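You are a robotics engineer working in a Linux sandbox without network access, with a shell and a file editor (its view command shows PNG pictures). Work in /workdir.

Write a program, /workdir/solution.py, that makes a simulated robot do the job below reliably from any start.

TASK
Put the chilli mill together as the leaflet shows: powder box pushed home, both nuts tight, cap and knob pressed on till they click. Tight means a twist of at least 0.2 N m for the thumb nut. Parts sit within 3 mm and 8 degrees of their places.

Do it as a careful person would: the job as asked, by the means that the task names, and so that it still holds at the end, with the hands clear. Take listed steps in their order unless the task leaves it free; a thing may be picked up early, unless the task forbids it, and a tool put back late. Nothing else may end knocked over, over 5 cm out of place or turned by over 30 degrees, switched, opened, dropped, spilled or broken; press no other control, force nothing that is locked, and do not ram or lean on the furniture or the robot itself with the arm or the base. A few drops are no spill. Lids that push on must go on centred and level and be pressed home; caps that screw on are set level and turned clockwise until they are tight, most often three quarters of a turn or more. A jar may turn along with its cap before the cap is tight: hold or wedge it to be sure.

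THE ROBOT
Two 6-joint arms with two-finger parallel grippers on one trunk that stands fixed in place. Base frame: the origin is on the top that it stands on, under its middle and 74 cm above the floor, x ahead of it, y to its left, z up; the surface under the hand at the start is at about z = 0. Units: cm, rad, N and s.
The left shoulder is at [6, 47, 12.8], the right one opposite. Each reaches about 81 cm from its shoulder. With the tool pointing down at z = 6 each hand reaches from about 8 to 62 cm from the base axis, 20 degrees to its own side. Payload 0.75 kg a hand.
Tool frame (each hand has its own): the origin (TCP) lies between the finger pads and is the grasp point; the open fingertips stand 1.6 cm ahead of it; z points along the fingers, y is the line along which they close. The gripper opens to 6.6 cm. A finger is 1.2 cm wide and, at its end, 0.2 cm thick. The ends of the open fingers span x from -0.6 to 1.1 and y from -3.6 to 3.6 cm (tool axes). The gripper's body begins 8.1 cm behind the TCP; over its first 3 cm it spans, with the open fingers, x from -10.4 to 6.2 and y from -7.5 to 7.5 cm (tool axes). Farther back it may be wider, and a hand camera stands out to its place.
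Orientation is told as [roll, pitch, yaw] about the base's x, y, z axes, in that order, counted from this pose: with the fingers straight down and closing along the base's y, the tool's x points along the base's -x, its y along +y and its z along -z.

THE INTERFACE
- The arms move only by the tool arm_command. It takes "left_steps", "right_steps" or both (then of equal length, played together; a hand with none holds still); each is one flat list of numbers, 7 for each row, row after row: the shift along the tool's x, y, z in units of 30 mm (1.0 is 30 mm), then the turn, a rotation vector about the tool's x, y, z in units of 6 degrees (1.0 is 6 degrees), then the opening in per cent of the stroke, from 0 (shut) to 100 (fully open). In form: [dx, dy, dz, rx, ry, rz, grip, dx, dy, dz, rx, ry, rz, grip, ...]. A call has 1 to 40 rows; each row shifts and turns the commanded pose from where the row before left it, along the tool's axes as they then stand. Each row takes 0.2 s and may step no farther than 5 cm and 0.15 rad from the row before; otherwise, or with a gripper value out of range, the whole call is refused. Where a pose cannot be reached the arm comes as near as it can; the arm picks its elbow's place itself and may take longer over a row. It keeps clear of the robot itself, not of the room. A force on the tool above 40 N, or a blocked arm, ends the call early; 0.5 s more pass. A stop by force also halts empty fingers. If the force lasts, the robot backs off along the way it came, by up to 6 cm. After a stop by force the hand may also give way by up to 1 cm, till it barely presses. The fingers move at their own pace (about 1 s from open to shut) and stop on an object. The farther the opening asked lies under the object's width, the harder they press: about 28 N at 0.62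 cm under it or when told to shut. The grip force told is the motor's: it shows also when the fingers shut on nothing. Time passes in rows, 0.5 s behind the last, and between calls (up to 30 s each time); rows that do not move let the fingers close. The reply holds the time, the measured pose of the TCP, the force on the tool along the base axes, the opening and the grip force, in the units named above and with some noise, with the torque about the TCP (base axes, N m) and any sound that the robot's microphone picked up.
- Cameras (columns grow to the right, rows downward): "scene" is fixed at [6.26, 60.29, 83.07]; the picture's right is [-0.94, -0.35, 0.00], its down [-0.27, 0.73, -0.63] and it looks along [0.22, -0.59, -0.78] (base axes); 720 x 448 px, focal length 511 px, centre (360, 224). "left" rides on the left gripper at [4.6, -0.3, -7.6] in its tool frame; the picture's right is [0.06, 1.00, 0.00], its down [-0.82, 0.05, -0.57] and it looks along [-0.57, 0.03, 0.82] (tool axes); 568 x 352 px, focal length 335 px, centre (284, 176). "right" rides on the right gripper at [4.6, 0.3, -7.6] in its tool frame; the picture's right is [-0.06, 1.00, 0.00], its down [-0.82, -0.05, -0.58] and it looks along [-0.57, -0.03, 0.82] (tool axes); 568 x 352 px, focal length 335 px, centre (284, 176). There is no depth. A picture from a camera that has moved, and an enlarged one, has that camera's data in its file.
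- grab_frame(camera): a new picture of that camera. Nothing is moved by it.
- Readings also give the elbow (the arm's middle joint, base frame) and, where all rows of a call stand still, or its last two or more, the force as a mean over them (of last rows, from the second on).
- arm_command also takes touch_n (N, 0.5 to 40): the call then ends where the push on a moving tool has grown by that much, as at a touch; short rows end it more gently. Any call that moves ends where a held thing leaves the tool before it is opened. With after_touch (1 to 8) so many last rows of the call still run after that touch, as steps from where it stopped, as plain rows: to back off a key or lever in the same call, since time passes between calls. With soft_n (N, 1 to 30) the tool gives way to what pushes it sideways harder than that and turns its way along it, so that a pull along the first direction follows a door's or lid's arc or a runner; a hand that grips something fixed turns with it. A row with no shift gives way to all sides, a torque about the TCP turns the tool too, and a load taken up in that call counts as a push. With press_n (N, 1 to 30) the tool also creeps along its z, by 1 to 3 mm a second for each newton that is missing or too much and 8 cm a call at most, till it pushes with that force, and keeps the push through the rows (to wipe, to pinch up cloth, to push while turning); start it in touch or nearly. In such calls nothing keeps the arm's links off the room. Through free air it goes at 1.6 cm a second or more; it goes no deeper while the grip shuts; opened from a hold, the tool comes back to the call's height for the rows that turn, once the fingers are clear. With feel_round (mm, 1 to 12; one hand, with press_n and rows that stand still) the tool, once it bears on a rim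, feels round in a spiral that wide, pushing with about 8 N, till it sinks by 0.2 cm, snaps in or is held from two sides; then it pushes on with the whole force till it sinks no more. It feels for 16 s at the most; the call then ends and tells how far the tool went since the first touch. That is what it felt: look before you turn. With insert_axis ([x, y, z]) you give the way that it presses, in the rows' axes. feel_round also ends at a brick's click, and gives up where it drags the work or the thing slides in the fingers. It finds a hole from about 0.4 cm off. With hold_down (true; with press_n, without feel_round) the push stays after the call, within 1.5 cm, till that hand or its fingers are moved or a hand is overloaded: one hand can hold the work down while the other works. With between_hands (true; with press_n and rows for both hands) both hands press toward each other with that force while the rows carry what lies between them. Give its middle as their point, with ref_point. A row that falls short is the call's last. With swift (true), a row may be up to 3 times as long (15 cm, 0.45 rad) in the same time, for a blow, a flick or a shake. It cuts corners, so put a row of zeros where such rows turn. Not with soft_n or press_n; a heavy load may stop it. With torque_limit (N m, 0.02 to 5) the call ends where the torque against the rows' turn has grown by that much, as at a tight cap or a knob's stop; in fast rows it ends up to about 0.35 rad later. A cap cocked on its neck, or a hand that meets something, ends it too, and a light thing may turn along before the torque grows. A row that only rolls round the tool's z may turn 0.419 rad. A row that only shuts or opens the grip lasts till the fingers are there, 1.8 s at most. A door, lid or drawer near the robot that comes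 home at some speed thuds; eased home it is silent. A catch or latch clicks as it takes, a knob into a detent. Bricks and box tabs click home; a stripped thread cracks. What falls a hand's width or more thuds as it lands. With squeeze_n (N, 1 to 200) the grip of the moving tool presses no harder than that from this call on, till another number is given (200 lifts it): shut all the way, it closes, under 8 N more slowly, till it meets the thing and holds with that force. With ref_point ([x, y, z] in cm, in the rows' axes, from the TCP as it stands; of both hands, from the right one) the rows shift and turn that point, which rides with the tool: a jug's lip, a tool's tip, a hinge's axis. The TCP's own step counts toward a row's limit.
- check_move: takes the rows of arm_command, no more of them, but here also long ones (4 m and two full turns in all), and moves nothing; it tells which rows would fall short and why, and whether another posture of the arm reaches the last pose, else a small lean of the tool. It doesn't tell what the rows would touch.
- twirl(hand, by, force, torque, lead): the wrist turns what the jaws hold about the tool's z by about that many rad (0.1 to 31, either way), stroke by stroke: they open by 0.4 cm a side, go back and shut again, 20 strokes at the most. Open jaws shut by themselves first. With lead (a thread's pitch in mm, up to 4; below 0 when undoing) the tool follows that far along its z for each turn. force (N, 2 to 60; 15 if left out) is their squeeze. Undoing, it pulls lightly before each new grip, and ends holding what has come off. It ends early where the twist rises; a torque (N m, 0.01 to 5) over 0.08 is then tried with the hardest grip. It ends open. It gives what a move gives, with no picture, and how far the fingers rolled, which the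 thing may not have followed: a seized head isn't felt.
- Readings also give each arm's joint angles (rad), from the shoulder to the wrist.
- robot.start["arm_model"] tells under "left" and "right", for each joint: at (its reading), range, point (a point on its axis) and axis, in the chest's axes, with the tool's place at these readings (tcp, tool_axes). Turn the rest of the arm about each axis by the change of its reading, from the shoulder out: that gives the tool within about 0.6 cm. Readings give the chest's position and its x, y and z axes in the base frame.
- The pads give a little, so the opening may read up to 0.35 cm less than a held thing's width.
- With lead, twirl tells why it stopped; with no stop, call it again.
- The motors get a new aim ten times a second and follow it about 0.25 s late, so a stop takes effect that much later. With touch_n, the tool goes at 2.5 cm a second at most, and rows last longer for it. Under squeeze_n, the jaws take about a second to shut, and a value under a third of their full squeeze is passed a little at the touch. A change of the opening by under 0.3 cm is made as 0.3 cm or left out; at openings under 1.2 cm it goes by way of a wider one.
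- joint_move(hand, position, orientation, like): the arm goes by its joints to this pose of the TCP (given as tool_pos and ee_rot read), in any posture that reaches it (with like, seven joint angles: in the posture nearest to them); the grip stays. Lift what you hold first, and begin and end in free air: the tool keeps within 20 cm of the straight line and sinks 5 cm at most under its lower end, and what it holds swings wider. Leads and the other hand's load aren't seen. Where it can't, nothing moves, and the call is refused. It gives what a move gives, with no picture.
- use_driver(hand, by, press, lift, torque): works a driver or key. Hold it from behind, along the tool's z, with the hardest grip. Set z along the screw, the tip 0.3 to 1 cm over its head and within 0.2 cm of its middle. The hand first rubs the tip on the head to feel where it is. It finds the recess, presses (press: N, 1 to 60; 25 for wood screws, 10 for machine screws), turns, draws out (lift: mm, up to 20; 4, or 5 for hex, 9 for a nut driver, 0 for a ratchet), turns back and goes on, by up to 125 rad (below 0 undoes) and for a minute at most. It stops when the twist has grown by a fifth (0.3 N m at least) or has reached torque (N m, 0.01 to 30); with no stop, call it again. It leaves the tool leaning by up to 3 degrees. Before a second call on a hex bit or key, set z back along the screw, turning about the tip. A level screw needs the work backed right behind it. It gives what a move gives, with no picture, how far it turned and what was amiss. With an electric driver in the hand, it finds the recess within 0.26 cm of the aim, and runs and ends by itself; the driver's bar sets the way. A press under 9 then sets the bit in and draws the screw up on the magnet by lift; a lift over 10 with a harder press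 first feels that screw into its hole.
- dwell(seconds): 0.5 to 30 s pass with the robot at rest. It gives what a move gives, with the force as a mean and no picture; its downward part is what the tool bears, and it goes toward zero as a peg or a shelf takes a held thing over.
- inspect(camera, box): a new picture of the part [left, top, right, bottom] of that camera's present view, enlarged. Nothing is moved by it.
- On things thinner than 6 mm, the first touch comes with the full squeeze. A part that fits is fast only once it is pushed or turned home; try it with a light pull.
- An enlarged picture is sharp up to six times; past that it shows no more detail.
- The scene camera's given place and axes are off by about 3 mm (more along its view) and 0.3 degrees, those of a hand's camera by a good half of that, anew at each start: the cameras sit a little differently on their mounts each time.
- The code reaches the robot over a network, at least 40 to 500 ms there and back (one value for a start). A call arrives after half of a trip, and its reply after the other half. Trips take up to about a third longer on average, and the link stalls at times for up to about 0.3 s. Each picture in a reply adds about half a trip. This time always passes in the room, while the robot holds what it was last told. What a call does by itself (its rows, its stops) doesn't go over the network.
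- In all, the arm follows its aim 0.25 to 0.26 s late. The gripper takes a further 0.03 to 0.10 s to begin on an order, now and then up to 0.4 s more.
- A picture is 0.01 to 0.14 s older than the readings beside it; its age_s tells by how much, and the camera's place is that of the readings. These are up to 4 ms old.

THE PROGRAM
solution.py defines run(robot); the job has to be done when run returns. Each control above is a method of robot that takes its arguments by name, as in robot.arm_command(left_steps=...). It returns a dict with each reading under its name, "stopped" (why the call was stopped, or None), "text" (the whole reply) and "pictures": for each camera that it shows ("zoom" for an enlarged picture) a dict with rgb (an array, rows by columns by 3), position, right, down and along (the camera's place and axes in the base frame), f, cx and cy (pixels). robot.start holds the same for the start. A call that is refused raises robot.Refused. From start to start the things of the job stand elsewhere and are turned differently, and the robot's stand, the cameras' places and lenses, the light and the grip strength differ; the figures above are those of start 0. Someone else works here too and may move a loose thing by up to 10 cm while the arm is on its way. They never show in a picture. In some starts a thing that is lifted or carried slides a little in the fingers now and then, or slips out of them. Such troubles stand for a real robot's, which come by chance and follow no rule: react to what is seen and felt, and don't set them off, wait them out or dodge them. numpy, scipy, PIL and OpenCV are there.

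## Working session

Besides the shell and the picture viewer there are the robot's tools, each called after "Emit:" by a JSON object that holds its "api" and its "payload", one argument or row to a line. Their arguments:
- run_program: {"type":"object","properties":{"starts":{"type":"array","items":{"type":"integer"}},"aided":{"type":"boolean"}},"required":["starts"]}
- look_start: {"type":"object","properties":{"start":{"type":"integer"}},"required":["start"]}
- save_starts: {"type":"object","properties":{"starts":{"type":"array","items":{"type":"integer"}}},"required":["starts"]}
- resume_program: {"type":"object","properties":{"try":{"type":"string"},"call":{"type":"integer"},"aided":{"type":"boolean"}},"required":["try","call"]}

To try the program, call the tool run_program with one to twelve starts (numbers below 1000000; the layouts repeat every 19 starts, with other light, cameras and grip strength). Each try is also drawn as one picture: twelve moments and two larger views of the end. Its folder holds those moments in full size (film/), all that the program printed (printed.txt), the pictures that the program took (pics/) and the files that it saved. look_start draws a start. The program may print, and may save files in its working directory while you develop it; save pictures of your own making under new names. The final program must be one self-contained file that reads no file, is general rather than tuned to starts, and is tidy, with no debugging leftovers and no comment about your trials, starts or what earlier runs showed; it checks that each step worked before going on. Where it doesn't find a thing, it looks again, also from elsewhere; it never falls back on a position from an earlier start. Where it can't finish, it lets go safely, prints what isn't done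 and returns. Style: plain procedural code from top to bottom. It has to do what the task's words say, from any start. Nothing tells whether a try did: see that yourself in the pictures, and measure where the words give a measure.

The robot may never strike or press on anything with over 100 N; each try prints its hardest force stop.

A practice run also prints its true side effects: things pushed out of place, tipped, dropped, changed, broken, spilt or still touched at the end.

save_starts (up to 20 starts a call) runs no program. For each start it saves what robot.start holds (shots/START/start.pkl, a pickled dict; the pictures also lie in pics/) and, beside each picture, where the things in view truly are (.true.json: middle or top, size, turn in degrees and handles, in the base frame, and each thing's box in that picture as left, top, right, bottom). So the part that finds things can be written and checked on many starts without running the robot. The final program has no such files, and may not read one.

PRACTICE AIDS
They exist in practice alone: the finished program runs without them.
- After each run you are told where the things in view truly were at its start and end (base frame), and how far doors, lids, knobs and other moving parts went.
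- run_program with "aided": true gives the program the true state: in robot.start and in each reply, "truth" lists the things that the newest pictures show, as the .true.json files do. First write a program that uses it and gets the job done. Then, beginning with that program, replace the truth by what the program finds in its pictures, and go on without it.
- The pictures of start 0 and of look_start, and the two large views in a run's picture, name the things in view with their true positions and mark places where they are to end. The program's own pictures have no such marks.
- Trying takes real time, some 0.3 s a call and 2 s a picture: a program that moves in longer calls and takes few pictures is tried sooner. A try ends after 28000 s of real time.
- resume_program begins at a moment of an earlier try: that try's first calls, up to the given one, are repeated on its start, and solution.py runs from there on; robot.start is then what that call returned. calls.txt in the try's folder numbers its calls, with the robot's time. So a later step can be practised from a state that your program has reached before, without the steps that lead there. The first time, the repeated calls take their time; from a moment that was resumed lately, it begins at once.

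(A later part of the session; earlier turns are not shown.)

```bash
cd /workdir; cat src/40_arms.py src/50_calib.py
```

```text
# ---------------------------------------------------------------- the arms

HANDS = ("left", "right")
JOINTS = [0, 1, 3, 4, 5, 6]
STROKE = 6.6                                # widest opening of the fingers
FINGERTIP = 1.75                            # how far the fingertips stand ahead of the TCP
WRIST, REACH = 20.0, 59.7                   # from the wrist to the TCP; from the shoulder to the wrist, kept off straight
SAG = 1.3                                   # how far under its way a loaded hand may pass
FINGERS_DOWN = np.diag([-1.0, 1.0, -1.0])
FRICTION = np.array([2.0, 17.0, 6.0, 3.5, 5.0, 2.5]) / 1000     # how far each joint trails its aim, in rad
FINE = np.array([0.7, 0, 0, 0, 0, 0])                           # how much of that a small correction allows for
RUBBING = np.array([0.8, 0, 0, 0.8, 0.8, 0.8])                  # and a rub, in which the arm keeps bearing down

state = {}


class Trouble(Exception):
    """A step did not work."""


def insist(worked, otherwise):
    if not worked:
        raise Trouble(otherwise)


def other(hand):
    return "left" if hand == "right" else "right"


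def set_up(robot):
    state.clear()
    state.update(robot=robot, reading=robot.start, fitted={}, things={}, arms={}, touches={}, upset=set(), watcher=None,
                 clicks=0, pops=0)
    chest = np.array(robot.start["chest position"])
    for hand in HANDS:
        model = robot.start["arm_model"][hand]
        points = np.array(model["point"])[JOINTS] + chest
        state["arms"][hand] = {
            "zero": np.array(model["at"])[JOINTS], "range": np.array(model["range"])[JOINTS], "points": points,
            "axes": unit(np.array(model["axis"])[JOINTS]), "shoulder": points[1],
            "tool": frame(np.array(model["tcp"]) + chest, square_up(np.array(model["tool_axes"]).T)),
            "lag": np.zeros(6), "opening": STROKE, "held": None,
            "white": np.zeros(3)}
    take_reading(robot.start)
    start_calibration()
    for hand in HANDS:
        hand_view(hand, robot.start["pictures"][hand])


def listen(reply):
    """Count the sounds of parts that click home or pop off."""
    heard = " ".join(line for line in reply["text"].split("\n") if line.startswith("heard"))
    state["clicks"] += "snap" in heard or "click" in heard
    state["pops"] += "pop" in heard
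    return reply


def take_reading(reply):
    state["reading"] = listen(reply)
    for hand, arm in state["arms"].items():
        axes = Rotation.from_euler("xyz", reply[hand + "_ee_rot"]).as_matrix() @ FINGERS_DOWN
        arm["joints"] = solve(hand, frame(reply[hand + "_tool_pos"], axes), np.array(reply[hand + "_joint angles"])[JOINTS])
        arm["width"] = reply[hand + "_width"]
    return reply


def forward(hand, joints):
    """The tool's pose at these joint angles, and the twist that each joint gives it."""
    arm = state["arms"][hand]
    pose, axes, points = np.eye(4), [], []
    for axis, point, spin in zip(arm["axes"], arm["points"], turn(arm["axes"] * (joints - arm["zero"])[:, None])):
        axes.append(pose[:3, :3] @ axis)
        points.append(carry(pose, point))
        pose = pose @ frame(point - spin @ point, spin)
    pose = pose @ arm["tool"]
    return pose, np.vstack([np.cross(axes, pose[:3, 3] - np.array(points)).T, np.transpose(axes)])


def solve(hand, goal, joints):
    """The joint angles near the given ones that bring the tool to the goal."""
    joints = np.array(joints, float)
    for _ in range(40):
        pose, motion = forward(hand, joints)
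        miss = twist_between(pose, goal)
        if np.abs(miss).max() < 1e-4:
            break
        step = np.linalg.solve(motion.T @ motion + 1e-5 * np.eye(6), motion.T @ miss)
        joints += step * min(1.0, 0.35 / np.abs(step).max())
    return joints


def bearing_from(hand, point):
    away = np.asarray(point)[:2] - state["arms"][hand]["shoulder"][:2]
    return np.arctan2(away[1], away[0])


def stretch(hand, pose):
    return np.linalg.norm(carry(pose, (0, 0, -WRIST)) - state["arms"][hand]["shoulder"])


def posture(hand, goal):
    """The elbow-up joint angles for a pose, or None where it is out of comfortable reach."""
    arm = state["arms"][hand]
    if not 17 < stretch(hand, goal) < REACH:
        return None
    seed = np.array([arm["axes"][0, 2] * bearing_from(hand, carry(goal, (0, 0, -WRIST))), 0.0, 1.6, 0.0, 1.4, 0.0])
    pose, motion = forward(hand, seed)
    seed[5] = turn_of(goal[:3, :3] @ pose[:3, :3].T) @ motion[3:, 5]
    joints = solve(hand, goal, seed)
    joints[5] = wrap(joints[5])
    inside = np.all((joints > arm["range"][:, 0] + 0.12) & (joints < arm["range"][:, 1] - 0.12))
    reached = np.abs(twist_between(forward(hand, joints)[0], goal)).max() < 0.01
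    return joints if inside and reached and abs(joints[3]) < 1.5 and joints[4] > 0.25 else None


def hand_pose(point, yaw, lean=0.0):
    """A tool pose whose camera looks toward `yaw`, with the fingers leaning that way from straight down."""
    return frame(point, turn(yaw * UP) @ turn([0, -lean, 0]) @ FINGERS_DOWN)


def facing(pose):
    return np.arctan2(-pose[0, 1], pose[1, 1])


def tool(hand):
    """Where the tool truly is, as far as it is known."""
    return forward(hand, state["arms"][hand]["joints"] + joint_offsets(hand))[0]


def joints_for(hand, goal, near):
    """The joint readings at which the tool is truly at the goal."""
    offsets = joint_offsets(hand)
    return solve(hand, goal, near + offsets) - offsets


def play(hand, path, opening=None, rest=0, allow=1.0, **options):
    """Take the arm through a list of joint readings, aiming past each by what friction holds back."""
    arm = state["arms"][hand]
    arm["opening"] = arm["opening"] if opening is None else opening
    grip = float(np.clip(100 * arm["opening"] / STROKE, 0, 100))
    began, lag = arm["joints"], arm["lag"]
    here, last, rows = forward(hand, began + lag)[0], began, []
    for joints in path:
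        moving = np.abs(joints - last) > 0.0008
        lag = lag + moving * allow * (np.sign(joints - last) * FRICTION - lag)
        last = np.where(moving, joints, last)
        there = forward(hand, joints + lag)[0]
        shift, spin = np.split(twist_between(np.eye(4), inverse(here) @ there), 2)
        count = int(max(np.linalg.norm(shift) / 4.9, np.linalg.norm(spin) / 0.148)) + 1
        for index in range(count):
            part = turn(-spin * index / count) @ shift / count
            rows.append([*(part / 3), *(np.degrees(spin) / count / 6), grip])
        here = there
    rows += [[0, 0, 0, 0, 0, 0, grip]] * rest
    for first in range(0, len(rows), 40):
        steps = [float(value) for row in rows[first:first + 40] for value in row]
        reply = take_reading(state["robot"].arm_command(**{hand + "_steps": steps}, **options))
        if reply["stopped"]:
            break
    if reply["stopped"] or "press_n" in options or "soft_n" in options:
        arm["lag"] = np.zeros(6)
    else:
        trailing = np.clip(last + lag - arm["joints"], -FRICTION, FRICTION)
        arm["lag"] = np.where(np.abs(arm["joints"] - began) > 0.03, lag, trailing)
    return reply


def ease(length, step):
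    """Shares of a way that starts and ends gently, with no step much over `step`."""
    count = int(length / step) + 1
    if count < 3:
        return np.arange(1, count + 1) / count
    speeds = np.r_[0.4, 0.8, np.ones(count - 2), 0.7, 0.3]
    return np.cumsum(speeds) / speeds.sum()


def follow(hand, poses, **options):
    arm = state["arms"][hand]
    path = [arm["joints"]]
    for pose in poses:
        path.append(joints_for(hand, pose, path[-1]))
    return play(hand, np.clip(path[1:], arm["range"][:, 0] + 0.03, arm["range"][:, 1] - 0.03), **options)


def line(start, goal, step=2.5):
    twist = twist_between(start, goal)
    length = max(np.linalg.norm(twist[:3]), 28 * np.linalg.norm(twist[3:]))
    return [twisted(start, share * twist) for share in ease(length, step)]


def slide(hand, goal, step=2.5, **options):
    """Move the tool straight to the goal."""
    return follow(hand, line(tool(hand), goal, step), **options)


def nudge(hand, poses, point, allow=FINE, give=0.015, **options):
    """Small, exact moves. The shoulder sticks when it turns back, so the tool tilts about `point` instead, up to `give`."""
    arm = state["arms"][hand]
    path = np.array([joints_for(hand, pose, arm["joints"]) for pose in poses])
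    moves = path[:, 1] - arm["joints"][1]
    if np.any(np.sign(moves) * arm["lag"][1] < FRICTION[1] / 2):
        pose, motion = forward(hand, arm["joints"] + joint_offsets(hand))
        axis = heading(bearing_from(hand, pose[:3, 3]) + np.pi / 2)
        tilting = np.linalg.solve(motion, np.r_[np.cross(pose[:3, :3] @ point, axis), axis])
        if np.abs(moves).max() < give * abs(tilting[1]):
            path -= np.outer(moves, tilting / tilting[1])
        else:
            allow = 1.0
    return play(hand, path, allow=allow, **options)


def creep(hand, goal, point=(0, 0, 0), way=-UP, gaps=(1.0, 0.6, 0.3, 0.0), within=0.05, give=0.015, beyond=np.inf,
          patience=1.3):
    """Close in on the goal along `way` in short steps, each of which takes out what a point of the tool lies aside.

    The tool goes back only if it has come more than `beyond` past the goal, and gives up where it has been held back
    by more than `patience`. Tells how far it has ended short of the goal."""
    held_back = 0.0
    for step in range(len(gaps) + 4):
        now = tool(hand)
        miss = carry(goal, point) - carry(now, point)
        aside, spin = miss - (miss @ way) * way, twist_between(now, goal)[3:]
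        if step >= len(gaps) and np.linalg.norm(aside) < within and -beyond < miss @ way < 0.12:
            break
        ahead = miss @ way if miss @ way < -beyond else max(miss @ way - gaps[min(step, len(gaps) - 1)], 0.0)
        spin = spin * np.clip(1 - 0.006 / (np.linalg.norm(spin) + 1e-9), 0, 1)
        axes = turn(spin) @ now[:3, :3]
        nudge(hand, [frame(carry(now, point) + aside + ahead * way - axes @ point, axes)], point, give=give)
        held_back += ahead - (carry(tool(hand), point) - carry(now, point)) @ way
        if held_back > patience:
            break
    return (carry(goal, point) - carry(tool(hand), point)) @ way


def travel(hand, goal, level, opening=None, step=3.6):
    """Rise to `level`, swing round the shoulder to above the goal, and come down on it."""
    arm = state["arms"][hand]
    start, end = tool(hand), posture(hand, goal)
    if end is None:
        raise Trouble("the %s arm cannot reach where it has to go" % hand)
    begin = arm["joints"] + joint_offsets(hand)
    bearings = [bearing_from(hand, pose[:3, 3]) for pose in (start, goal)]
    radii = [np.linalg.norm((pose[:3, 3] - arm["shoulder"])[:2]) for pose in (start, goal)]
    heights = [max(level, pose[2, 3]) for pose in (start, goal)]
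    way = np.hypot((bearings[1] - bearings[0]) * np.mean(radii), radii[1] - radii[0])
    spin = np.abs(end - begin)[3:].max() + abs(end[0] - begin[0])
    poses = []
    for share in np.linspace(0, 1, int(max(way / 2, spin / 0.08)) + 2):
        point = arm["shoulder"] + np.interp(share, [0, 1], radii) * heading(np.interp(share, [0, 1], bearings))
        point[2] = np.interp(share, [0, 1], heights)
        poses.append(within_reach(hand, frame(point, forward(hand, begin + share * (end - begin))[0][:3, :3])))
    poses = [start] + poses + [goal]
    twists = [twist_between(a, b) for a, b in zip(poses, poses[1:])]
    marks = np.r_[0, np.cumsum([max(np.linalg.norm(t[:3]), 28 * np.linalg.norm(t[3:])) + 1e-6 for t in twists])]
    path = []
    for mark in ease(marks[-1], step) * marks[-1]:
        index = min(np.searchsorted(marks, mark), len(twists)) - 1
        path.append(twisted(poses[index], twists[index] * (mark - marks[index]) / (marks[index + 1] - marks[index])))
    reply = follow(hand, path, opening=opening)
    if reply["stopped"]:
        raise Trouble("the %s arm was stopped on its way: %s" % (hand, reply["stopped"]))


def set_fingers(hand, opening, **options):
    play(hand, [], opening=opening, rest=1, **options)
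    return state["arms"][hand]["width"]


def roll(hand, angle, opening, **options):
    """Set the fingers, then turn the last joint alone; clockwise seen from behind the tool."""
    arm = state["arms"][hand]
    arm["opening"], grip, count = opening, 100 * opening / STROKE, int(abs(angle) / 0.4) + 1
    steps = [0, 0, 0, 0, 0, 0, grip] + [0, 0, 0, 0, 0, float(np.degrees(angle) / count / 6), grip] * count
    reply = take_reading(state["robot"].arm_command(**{hand + "_steps": steps}, **options))
    if reply["stopped"]:
        arm["lag"] = np.zeros(6)
    return reply


def within_reach(hand, pose):
    """The pose, leaned toward the shoulder about the fingertips as far as it has to be, and then drawn in."""
    outward, tips = heading(bearing_from(hand, pose[:3, 3])), carry(pose, FINGERTIP * UP)
    lean = frame(tips, turn(0.01 * np.cross(outward, UP))) @ frame(-tips)
    for step in range(200):
        if stretch(hand, pose) < REACH - 0.3:
            break
        pose = lean @ pose if step < 20 else shifted(pose, -0.3 * outward)
    return pose


def relax(hand):
    """Give way to whatever pushes on the tool."""
    play(hand, [], rest=5, soft_n=1)


def draw(hand, shift, step):
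    """Draw the hand that far off, going on where friction or the loss of a part has cut the way short."""
    goal = within_reach(hand, shifted(tool(hand), shift))
    for _ in range(3):
        stopped = slide(hand, goal, step)["stopped"]
        if np.linalg.norm(tool(hand)[:3, 3] - goal[:3, 3]) < 0.7 or stopped and "left the tool" not in stopped:
            break


def let_go(hand, opening, away):
    """Open the fingers without a jerk and draw the hand off; tells where it let go."""
    relax(hand)
    release = tool(hand)
    set_fingers(hand, opening)
    state["arms"][hand]["held"] = None
    draw(hand, away, 2.0)
    return release


# ---------------------------------------------------------------- calibration

# The readings are off by an offset in each joint and in each hand camera's mount. A Kalman filter learns these,
# together with the mill's place (x, y, yaw), from every picture in which the mill is fitted.
SLOTS = {"left": 0, "right": 12, "mill": 24}


def start_calibration():
    arm = [0.02, 0.015, 0.015, 0.035, 0.035, 0.055] + [0.18] * 3 + [0.004] * 3
    state["mean"] = np.zeros(27)
    state["doubt"] = np.diag(np.array(arm * 2 + [10.0, 10.0, 1.0]) ** 2)


def joint_offsets(hand):
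    return state["mean"][SLOTS[hand]:][:6]


def mill_place():
    x, y, yaw = state["mean"][SLOTS["mill"]:]
    return frame((x, y, 0), yaw=yaw)


def set_mill_place(pose, shift, angle):
    span = slice(SLOTS["mill"], None)
    state["mean"][span] = pose[0, 3], pose[1, 3], yaw_of(pose)
    state["doubt"][span, :] = state["doubt"][:, span] = 0
    state["doubt"][span, span] = np.diag([shift, shift, angle]) ** 2


def camera_in_tool(view):
    return twisted(view["mount"], state["mean"][SLOTS[view["hand"]] + 6:][:6])


def aim_view(view):
    """Set the view's camera by the present calibration; tells how it moves with the calibration's numbers."""
    hand = view["hand"]
    pose, motion = forward(hand, view["joints"] + joint_offsets(hand))
    view.update(tool=pose, camera=pose @ camera_in_tool(view))
    rows = np.zeros((6, len(state["mean"])))
    rows[:, SLOTS[hand]:][:, :6] = lever(view["camera"][:3, 3] - pose[:3, 3]) @ motion
    rows[:, SLOTS[hand] + 6:][:, :6] = np.kron(np.eye(2), pose[:3, :3])
    return rows


def seeming_motion(view):
    """How the mill's seeming pose in the view depends on the calibration, and the doubt that is left beyond that."""
    reach = lever(mill_place()[:3, 3] - view["camera"][:3, 3])
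    rows = -reach @ aim_view(view)
    rows[:, SLOTS["mill"]:] = np.eye(6)[:, [0, 1, 5]]
    return rows, reach @ spread(0.08, 0.004) @ reach.T


def learn(view, found):
    """Fold one fitted pose of the mill into the calibration, and tell that pose anew."""
    in_camera = inverse(view["camera"]) @ found["pose"]
    before = state["mean"].copy()
    for _ in range(3):
        rows, noise = seeming_motion(view)
        miss = twist_between(mill_place(), view["camera"] @ in_camera) + rows @ (state["mean"] - before)
        gain = state["doubt"] @ rows.T @ np.linalg.inv(rows @ state["doubt"] @ rows.T + noise + 2 * found["doubt"])
        state["mean"] = before + gain @ miss
    state["doubt"] = state["doubt"] - gain @ rows @ state["doubt"]
    state["doubt"] = (state["doubt"] + state["doubt"].T) / 2
    aim_view(view)
    return view["camera"] @ in_camera


def look(hand, at=None, zoom=1.0):
    """A new view from a hand's camera, enlarged round the point `at` if asked."""
    if zoom > 1:
        whole = state["arms"][hand]["whole view"]
        whole["camera"] = tool(hand) @ camera_in_tool(whole)
        half = whole["centre"] / zoom
        middle = np.clip(project(whole, at), half, 2 * whole["centre"] - half)
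        box = [float(value) for value in np.r_[middle - half, middle + half]]
        return hand_view(hand, listen(state["robot"].inspect(camera=hand, box=box))["pictures"]["zoom"])
    return hand_view(hand, listen(state["robot"].grab_frame(camera=hand))["pictures"][hand])


def hand_view(hand, picture):
    """A hand camera's picture prepared for fitting, with the fingers blanked out."""
    arm = state["arms"][hand]
    told = frame(picture["position"], square_up(np.stack([picture[key] for key in ("right", "down", "along")], 1)))
    view = make_view(picture, told)
    read = forward(hand, arm["joints"])[0]
    arm.setdefault("whole view", {"hand": hand, "mount": inverse(read) @ told, "f": view["f"], "centre": view["centre"]})
    mount = arm["whole view"]["mount"]

    # The picture's place is newer than the last reading, but differs from it by a steady shift that is learned here.
    rows = np.hstack([read[:3, :3], np.eye(3)])
    arm["sums"] = arm.get("sums", 0) + rows.T @ np.c_[rows, told[:3, 3] - read[:3, 3]]
    place, shift = np.split(np.linalg.solve(arm["sums"][:, :6] + np.diag([0, 0, 0, 0.1, 0.1, 0.1]), arm["sums"][:, 6]), 2)
    arm["joints"] = solve(hand, shifted(told, -shift) @ inverse(frame(place, mount[:3, :3])), arm["joints"])

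    view.update(hand=hand, mount=mount, joints=arm["joints"], white=arm["white"])
    aim_view(view)
    for side in (-1, 1):
        edge = side * (arm["width"] / 2 - 0.15)
        outline = [(1.15, edge, 1.55), (-0.25, edge, 1.5), (-1.6, edge, -4.8), (-1.6, edge + 12 * side, -4.8),
                   (-0.5, edge + 12 * side, 0.4)]
        cv2.fillPoly(view["covered"], [project(view, carry(view["tool"], outline)).round().astype(np.int32)], 1)
    return view
```

```bash
cd /workdir; cat src/60_finding.py
```

```text
# ---------------------------------------------------------------- finding things

SIDE = {"left": 1, "right": -1}
HIGH = 24.0                                 # at this height the empty fingers clear everything on the table
STANCES = ((0, 7), (0.25, 11), (0.45, 16))  # for a look at the mill: the hand's lean, and how far it stands back

# How each thing is sought: the height of its foot, the yaws to try, and the least rating that counts as found.
SOUGHT = {
    "mill": (0.0, np.arange(18) * np.pi / 18, 1.1),
    "tray": (0.0, np.radians(np.arange(-12, 13, 4)), 1.3),
    "box": (TRAY_FLOOR, np.arange(24) * np.pi / 12, 1.0),
    "spindle": (TRAY_FLOOR + 0.4, np.arange(6) * np.pi / 12, 1.6),
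    "ring": (TRAY_FLOOR, [0], 1.0),
    "hopper": (TRAY_FLOOR, [0], 1.0),
    "bar": (1.2, np.arange(18) * np.pi / 18, 1.35),
    "nut": (TRAY_FLOOR, [0], 1.4),
    "spacer": (TRAY_FLOOR, [0], 1.0),
    "crank": (0.9, np.arange(24) * np.pi / 12, 1.1),
    "cap": (TRAY_FLOOR, [0], 0.3),
    "knob": (TRAY_FLOOR, [0], 1.8),
}
FAINT = ("spacer", "cap")                   # on their sides these hardly stand out from the tray
LARGE = ("box", "spindle", "ring", "hopper")    # of these one view shows how they lean


def kind_of(name):
    return name.split()[-1]


def on_bench(points):
    """Where the mill may stand: within reach, and short of the leaflet with its pictures of it."""
    return (points[..., 0] > 4) & (points[..., 0] < 47) & (np.abs(points[..., 1]) < 60)


def taken_up(points, margin=0.0):
    """Which points lie over the mill, or by the leaflet that leans back behind the trays."""
    ahead, aside, up = (points - np.mean([state["things"][hand + " tray"][:3, 3] for hand in HANDS], axis=0)).T
    over_mill = (np.abs(carry(inverse(mill_place()), points)[:, :2]) < np.array([7.5, 6.5]) + margin).all(1)
    return over_mill | (ahead > 15.5 + up / 2) & (np.abs(aside) < 29)


def open_ground(points):
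    """Where a loose part may lie: within reach, and clear of the mill, the leaflet and the arms' feet."""
    clear = ~taken_up(points)
    for arm in state["arms"].values():
        clear &= np.linalg.norm((points - arm["shoulder"])[:, :2], axis=1) > 11
    return clear & (points[:, 0] > 4) & (points[:, 0] < 60) & (np.abs(points[:, 1]) < 60)


def park(hand):
    travel(hand, hand_pose((20, SIDE[hand] * 33, 27), 0.0), HIGH, opening=STROKE)


def make_room(hand):
    if np.linalg.norm(tool(hand)[:2, 3] - mill_place()[:2, 3]) < 24:
        park(hand)


def lookout(hand, x, y):
    """Look down on the table round a point, from high up."""
    pose = hand_pose((x - 12, y, 30), 0.0)
    while posture(hand, pose) is None:
        shoulder = state["arms"][hand]["shoulder"]
        away = np.linalg.norm(pose[:2, 3] - shoulder[:2])
        pose = shifted(pose, np.sign(30 - away) * heading(bearing_from(hand, pose[:3, 3])))
        pose = hand_pose(pose[:3, 3], np.arctan2(y - pose[1, 3], x - pose[0, 3]))
    travel(hand, pose, HIGH, opening=STROKE)
    return look(hand)


def learn_white(view):
    """Take the camera's colour cast from the tray that fills most of this view."""
    pixels = np.argwhere(view["covered"][::4, ::4] == 0)[:, ::-1] * 4
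    spots = on_level(view, pixels, TRAY_FLOOR)
    column, row = pixels[(spots[:, 0] < 45) & (np.abs(np.abs(spots[:, 1]) - 28) < 17)].T
    tones = view["tones"][row, column]
    view["white"] = np.median(tones[tones[:, 0] > np.percentile(tones[:, 0], 90) - 0.35], axis=0)
    state["arms"][view["hand"]]["white"] = view["white"]


def sought_as(kind, pose):
    """The shape by which a thing is known in this pose: the upright spindle together with its stand."""
    return kind if kind != "spindle" else "stand" if upright(pose) else "fallen spindle"


def middle_of(kind, pose):
    points = surface(SHAPES[kind], pose)
    return (points.min(0) + points.max(0)) / 2


def rating(view, kind, found, plain=False):
    """How well the view shows a fitted thing's edges and paint; of a faint one that is all grey if `plain`."""
    pose = found["pose"]
    whole = sought_as(kind, pose)
    marked = "burr" if whole == "fallen spindle" else whole
    paint = GREY_PAINT if kind in FAINT and (plain or not upright(pose)) else PAINTS[marked]
    return (likeness(view, SHAPES[whole], pose) + found["share"]) * paint_share(view, SHAPES[marked], paint, pose)


def least_rating(kind, pose, again):
    """The rating at which a thing counts as found, or as seen again where it has been found."""
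    if upright(pose):
        return SOUGHT[kind][2] * (0.8 if again else 1.0)
    return (0.7 if kind in FAINT else 0.85 if kind == "spindle" else 1.1) * (0.55 if again else 1.0)


def fit_thing(view, kind, guess, shift, height, tilt=None):
    """Fit a thing that lies on the table, with these doubts of its place, its height and its tilt."""
    usual = {"crank": 0.18, "bar": 0.03}.get(kind, 0.012) if upright(guess) else 0.06
    tilt = tilt or (0.1 if kind in LARGE and kind in state["upset"] else usual)
    yaw = 0.001 if len(SOUGHT[kind][1]) == 1 and tilt_of(guess) < 0.5 else 0.1
    return fit([view], SHAPES[sought_as(kind, guess)], guess, spread((shift, shift, height), (tilt, tilt, yaw)))


def lying(kind, roll):
    """The pose of a part that is rolled about its own x and rests on a tray's floor, round the origin."""
    on_pin = -0.14 if kind == "crank" and roll == np.pi else 0.0
    pose = frame(axes=turn([0, on_pin, 0]) @ turn([roll, 0, 0]))
    points = surface(SHAPES[kind], pose)
    return shifted(pose, np.r_[-(points.min(0) + points.max(0))[:2] / 2, TRAY_FLOOR - points[:, 2].min()])


def spot(view, kind, allowed=open_ground, height=0.3, tilt=None, fallen=False, again=False):
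    """The pose of the best thing of this kind in the view, or None. It has to stand upright unless it may have fallen."""
    stances = [(frame(SOUGHT[kind][0] * UP), SOUGHT[kind][1])]
    for roll in TUMBLES.get(kind, ()) if fallen else ():
        count = 32 if kind in ("spindle", "bar", "crank") else 1 if roll == np.pi else 12
        stances.append((lying(kind, roll), np.arange(count) * 2 * np.pi / count))
    best, pose = 0.0, None
    for stance, yaws in stances:
        whole = sought_as(kind, stance)
        for guess in scan(view, SHAPES[whole], PAINTS[whole], stance, yaws, allowed, 4):
            found = fit_thing(view, kind, guess, 0.4 + height / 2, height, tilt)
            merit = rating(view, kind, found)
            if merit > max(best, least_rating(kind, found["pose"], again)):
                best, pose = merit, found["pose"]
    return pose


def hand_shape(width, tips=((0.9, 0.8, -0.5, 1.5),)):
    """The hand as blocks, each told by half its width, its thickness and its two ends; the tips ample if not given."""
    steps = (*tips, (1.3, 2.2, -3.0, -0.5), (1.8, 4.0, -8.1, -3.0))
    return [block((-10.4, -7.5, -16), (6.2, 7.5, -8.1), BLACK)] + [
        block((-wide, side * width / 2, back), (wide + 0.2, side * (width / 2 + thick), front), BLACK)
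        for wide, thick, back, front in steps for side in (-1, 1)]


def built(but=None):
    """The mill with the parts that are on it, as one shape."""
    return SHAPES["mill"] + [solid for name, seat in state["fitted"].items() if name != but
                             for solid in placed(SHAPES[kind_of(name)], seat)]


def in_the_way(view, but=None):
    """What may hide something in this view: the other hand, and the parts that are held."""
    hand = other(view["hand"])
    tapered = ((0.2, 0.3, 1.1, 1.6), (0.4, 0.5, 0.4, 1.1), (0.65, 0.8, -0.5, 0.4))
    solids = [(hand_shape(state["arms"][hand]["width"], tapered), tool(hand))]
    for holder, arm in state["arms"].items():
        if arm["held"] and arm["held"]["name"] != but:
            solids.append((SHAPES[kind_of(arm["held"]["name"])], tool(holder) @ arm["held"]["pose"]))
    return solids


def fit_mill(view, guess, slack=0.0):
    """Fit the mill near the guess; tells too how far that is from where it is taken to be, in standard deviations."""
    rows, noise = seeming_motion(view)
    doubt = rows @ state["doubt"] @ rows.T + 2 * noise
    found = fit([view], built(), guess, doubt + spread((slack, slack, 0), (0, 0, slack / 10)), in_the_way)
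    miss = twist_between(mill_place(), found["pose"])
    return dict(found, surprise=np.sqrt(miss @ np.linalg.solve(doubt + 2 * found["doubt"], miss)))


def sight_mill(view, learning=True):
    """The mill's pose as this view shows it, or None. It is sought farther off unless it shows clearly where it was."""
    def merit(found):
        red = paint_share(view, SHAPES["mill"], RED_PAINT, found["pose"])
        return (found["count"] > 20) * red * found["share"] - 0.08 * (found["surprise"] > 3)

    known = mill_place()
    fits = [fit_mill(view, known, 0.4)]
    if merit(fits[0]) < 0.55:
        fits.append(fit_mill(view, known, 1.8))
        anywhere = spot(view, "mill", on_bench, 1.0, 0.04)
        if anywhere is not None:
            yaw = yaw_of(known) + wrap(yaw_of(anywhere) - yaw_of(known), np.pi)
            fits.append(fit_mill(view, frame((*anywhere[:2, 3], 0), yaw=yaw), 1.1))
    found = max(fits, key=merit)
    if merit(found) < 0.42:
        set_mill_place(known, 1.0, 0.05)
        return None
    if found["surprise"] > 3:
        set_mill_place(found["pose"], 1.0, 0.1)
    return learn(view, found) if learning or found["surprise"] > 3 else found["pose"]


def view_mill(hand, yaw, stances):
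    """Look at the mill with the camera facing about that way; tells the view and the mill's pose in it."""
    centre = mill_place()[:3, 3]
    inward = -heading(bearing_from(hand, centre))
    for lean, back, nearer in [(lean, back, nearer) for nearer in range(0, 16, 3) for lean, back in stances]:
        pose = hand_pose(centre + (24 - 6 * lean) * UP - back * heading(yaw) + nearer * inward, yaw, lean)
        if posture(hand, pose) is not None and pose[0, 3] > 9:
            travel(hand, pose, HIGH)
            view = look(hand)
            return view, sight_mill(view)
    return None, None


def label_shows(view, mill):
    """Whether the face at the mill's -y bears the light label; None if the view doesn't show that face."""
    across, up = np.meshgrid(np.linspace(-1, 1, 16), np.linspace(0, 1, 4))
    lightness = []
    for x, z, percentile in ((3.2 * across, 5.6 + up, 70), (4.2 * np.sign(across) + 1.8 * across, 3 + 3 * up, 50)):
        points = carry(mill, np.dstack([x, 0 * x + FACE_Y, z]).reshape(-1, 3))
        pixels = project(view, points)
        seen = in_sight(view, pixels)
        if unit(points.mean(0) - view["camera"][:3, 3]) @ mill[:3, 1] < 0.3 or seen.mean() < 0.35:
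            return None
        lightness.append(np.percentile(sample(view["tones"], pixels[None, seen])[0, :, 0], percentile))
    return bool(lightness[0] - lightness[1] > 0.47)


def study_mill(hand):
    """Find the mill, calibrate this hand on it from several sides, and tell its front from its back if they show."""
    for x, y in ((32, 3 * SIDE[hand]), (36, -6 * SIDE[hand]), (22, 0), (32, 12 * SIDE[hand]), (44, 0)):
        if sight_mill(lookout(hand, x, y)) is not None:
            break
    else:
        raise Trouble("the mill was not found")
    toward = bearing_from(hand, mill_place()[:3, 3]) + 0.5 * SIDE[hand]
    square = toward + np.clip(wrap(yaw_of(mill_place()) + np.pi / 2 - toward, np.pi), -1.0, 1.0)
    for yaw, stances in ((square, STANCES[::-1]), (square + (0.9 if square < toward else -0.9), STANCES)):
        view, mill = view_mill(hand, yaw, stances)
        for half_turn in (0, np.pi) if mill is not None else ():
            label = label_shows(view, mill @ frame(yaw=half_turn))
            if label is not None and not state["front known"]:
                state["mean"][-1] += half_turn + np.pi * (not label)
                state["front known"] = True


def study_tray(hand):
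    """Find the hand's tray and keep a view that is centred on it."""
    for x, y in ((33, mill_place()[1, 3] + 29 * SIDE[hand]), (33, 22 * SIDE[hand]), (33, 36 * SIDE[hand])):
        view = lookout(hand, x, y)
        tray = spot(view, "tray", lambda points: SIDE[hand] * points[:, 1] > 8)
        if tray is not None:
            state["things"][hand + " tray"] = tray
            return
    raise Trouble("the %s tray was not found" % hand)


def survey():
    """Find the mill and the trays and calibrate both hands, all from scratch."""
    start_calibration()
    set_mill_place(frame((32, 0, 0)), 0.1, 0.01)
    state.update({"front known": False, "watcher": None})
    for hand in HANDS[::-1]:
        learn_white(lookout(hand, 32, 32 * SIDE[hand]))
    for hand in HANDS:
        study_mill(hand)
        study_tray(hand)
    for hand in HANDS:
        if not state["front known"]:
            make_room(other(hand))
            study_mill(hand)
    insist(state["front known"], "the mill's front was not told from its back")


def watch(hand, point, yaw, distance, leans=(0.0, 0.2, 0.4, 0.6), allowed=lambda pose: True):
    """Aim the hand's camera at a point from that far off, facing `yaw`, with the first lean that is within reach."""
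    for lean in leans:
        pose = hand_pose(point, yaw, lean) @ frame((0.47 * distance - 4.6, 0, 7.6 - 0.88 * distance))
        if posture(hand, pose) is not None and allowed(pose):
            travel(hand, pose, HIGH, opening=STROKE)
            return True
    return False


def roomy(pose):
    return not taken_up(surface(hand_shape(STROKE), pose), 3.0).any()


def stances_for(kind, yaw):
    """The poses in which a part may rest, round the origin. The crank lies along this yaw, and may lie aslant."""
    if kind == "crank":
        return [frame(yaw=yaw + half_turn) @ lying(kind, roll)
                for roll in (0.0, -0.45, 0.45, *TUMBLES[kind]) for half_turn in (0, np.pi)]
    return [frame(yaw=yaw) @ lying(kind, roll)
            for roll in (0.0, *TUMBLES[kind]) for yaw in np.arange(12 if roll % np.pi else 1) * np.pi / 6]


def study(hand, kind, place, yaw=0.0):
    """How a part lies at this place, by close looks from three sides; tells its likeliest pose and the rating of that.

    The cap is tried as well where the spacer is sought, so as not to take the one for the other."""
    stances = [(part, stance) for part in (FAINT if kind == "spacer" else [kind]) for stance in stances_for(part, yaw)]
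    zoom, height, tilt = (2.0, 0.7, None) if kind == "crank" else (3.0, 0.35, 0.06 if kind == "nut" else None)
    poses, ratings = [], []
    for aside in (0, -1.7, 1.7, -1.1, 1.1, -0.5, 0.5):
        if watch(hand, place, bearing_from(hand, place) + aside, 22, (0.3, 0.2, 0.1), roomy):
            view = look(hand, place, zoom)
            fits = [fit_thing(view, part, shifted(stance, place * [1, 1, 0]), 0.55, height, tilt) for part, stance in stances]
            poses.append([found["pose"] for found in fits])
            ratings.append([rating(view, part, found, plain=True) for (part, _), found in zip(stances, fits)])
            best = np.mean(ratings, axis=0).argmax()
            place = (place + middle_of(stances[best][0], poses[-1][best])) / 2
            if len(ratings) == 3 or np.mean(ratings, axis=0)[best] < 0.5:
                break
    if not ratings or stances[best][0] != kind:
        return None, 0.0
    pose = poses[0][best]
    return twisted(pose, np.mean([twist_between(pose, each[best]) for each in poses], axis=0)), np.mean(ratings, axis=0)[best]


def without(view, things, margin):
    """The view with these shapes at their poses blanked out, and so many pixels round them."""
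    covered = view["covered"].copy()
    for shape, pose in things:
        widened = project(view, surface(shape, pose))[:, None] + margin * np.array([(-1, -1), (-1, 1), (1, -1), (1, 1)])
        cv2.fillConvexPoly(covered, cv2.convexHull(widened.reshape(-1, 2).astype(np.int32)), 1)
    return dict(view, covered=covered)


def other_parts(view, name, allowed=open_ground):
    """The shapes and poses of this hand's other loose parts that stand in the view."""
    loose = {kind_of(part) for part in SEATS if part not in state["fitted"] and part != name}
    poses = {kind: spot(view, kind, allowed) for kind in sorted(loose) if PARTS[kind]["hand"] == view["hand"]}
    return [(SHAPES[sought_as(kind, pose)], pose) for kind, pose in poses.items() if pose is not None]


def may_have_fallen(hand, kind):
    """Whether something has gone wrong with such a part or, if a fall hardly changes its looks, with any on its side."""
    return kind in state["upset"] or kind in ("nut", *FAINT) and any(PARTS[part]["hand"] == hand for part in state["upset"])


def spot_faint(hand, view, kind, count, least, studied):
    """The pose of a faint part that may have fallen, by a study of so many of the likeliest places; or None."""
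    standing = spot(view, kind)
    for place in ([] if standing is None else [middle_of(kind, standing)]) + specks(view, open_ground, count):
        if all(np.linalg.norm((place - earlier)[:2]) > 1.2 for earlier in studied):
            studied.append(place)
            pose, merit = study(hand, kind, place)
            if merit > least:
                return pose
    return None


def spot_closely(hand, view, kind):
    """The pose of the best part of this kind in the view, or None; made sure of by closer looks where it may lie badly."""
    upset = may_have_fallen(hand, kind)
    rough = spot(view, kind, fallen=upset)
    if rough is None or not (upset or kind == "crank"):
        return rough
    middle = middle_of(kind, rough)
    pose, merit = study(hand, kind, middle, yaw_of(rough)) if kind in ("nut", "crank") else (None, 0.0)
    if pose is not None:
        return pose if merit > 1.2 else None
    lookout(hand, *middle[:2])
    return spot(look(hand, middle, 2.5), kind, lambda spots: np.linalg.norm((spots - middle)[:, :2], axis=1) < 3,
                fallen=upset, again=True)


def lookouts(hand):
    """Views of the hand's side of the table, first those round its tray; without the mill, whose studs look like parts."""
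    x, y = state["things"][hand + " tray"][:2, 3]
    for dx, dy in ((1, 0), (8, -9), (8, 9), (-9, -9), (-9, 9), (-8, -19), (16, 0), (3, -20), (0, 20), (-16, 0)):
        yield without(lookout(hand, x + dx, np.clip(y + dy * SIDE[hand], -52, 52)), [(built(), mill_place())], 9)


def search_for(hand, kind, missed):
    """Look for a part; tells the view and the part's pose.

    A place where it has been missed twice is left to a second round, which is also more thorough for a faint part."""
    fallen = may_have_fallen(hand, kind)
    studying = fallen and kind in FAINT
    doubtful = [(SHAPES[kind], pose) for index, pose in enumerate(missed)
                if any(np.linalg.norm((pose - earlier)[:3, 3]) < 2 for earlier in missed[:index])]
    for count, least, hidden in ((3, 0.9, doubtful), (7, 0.78, []))[:2 if studying or doubtful else 1]:
        studied = []
        for view in lookouts(hand):
            rest = without(view, hidden + (other_parts(view, kind) if fallen and kind in LARGE else []), 2)
            pose = spot_faint(hand, rest, kind, count, least, studied) if studying else spot_closely(hand, rest, kind)
            if pose is not None:
                return view, pose
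    raise Trouble("the %s was not found" % kind)
```

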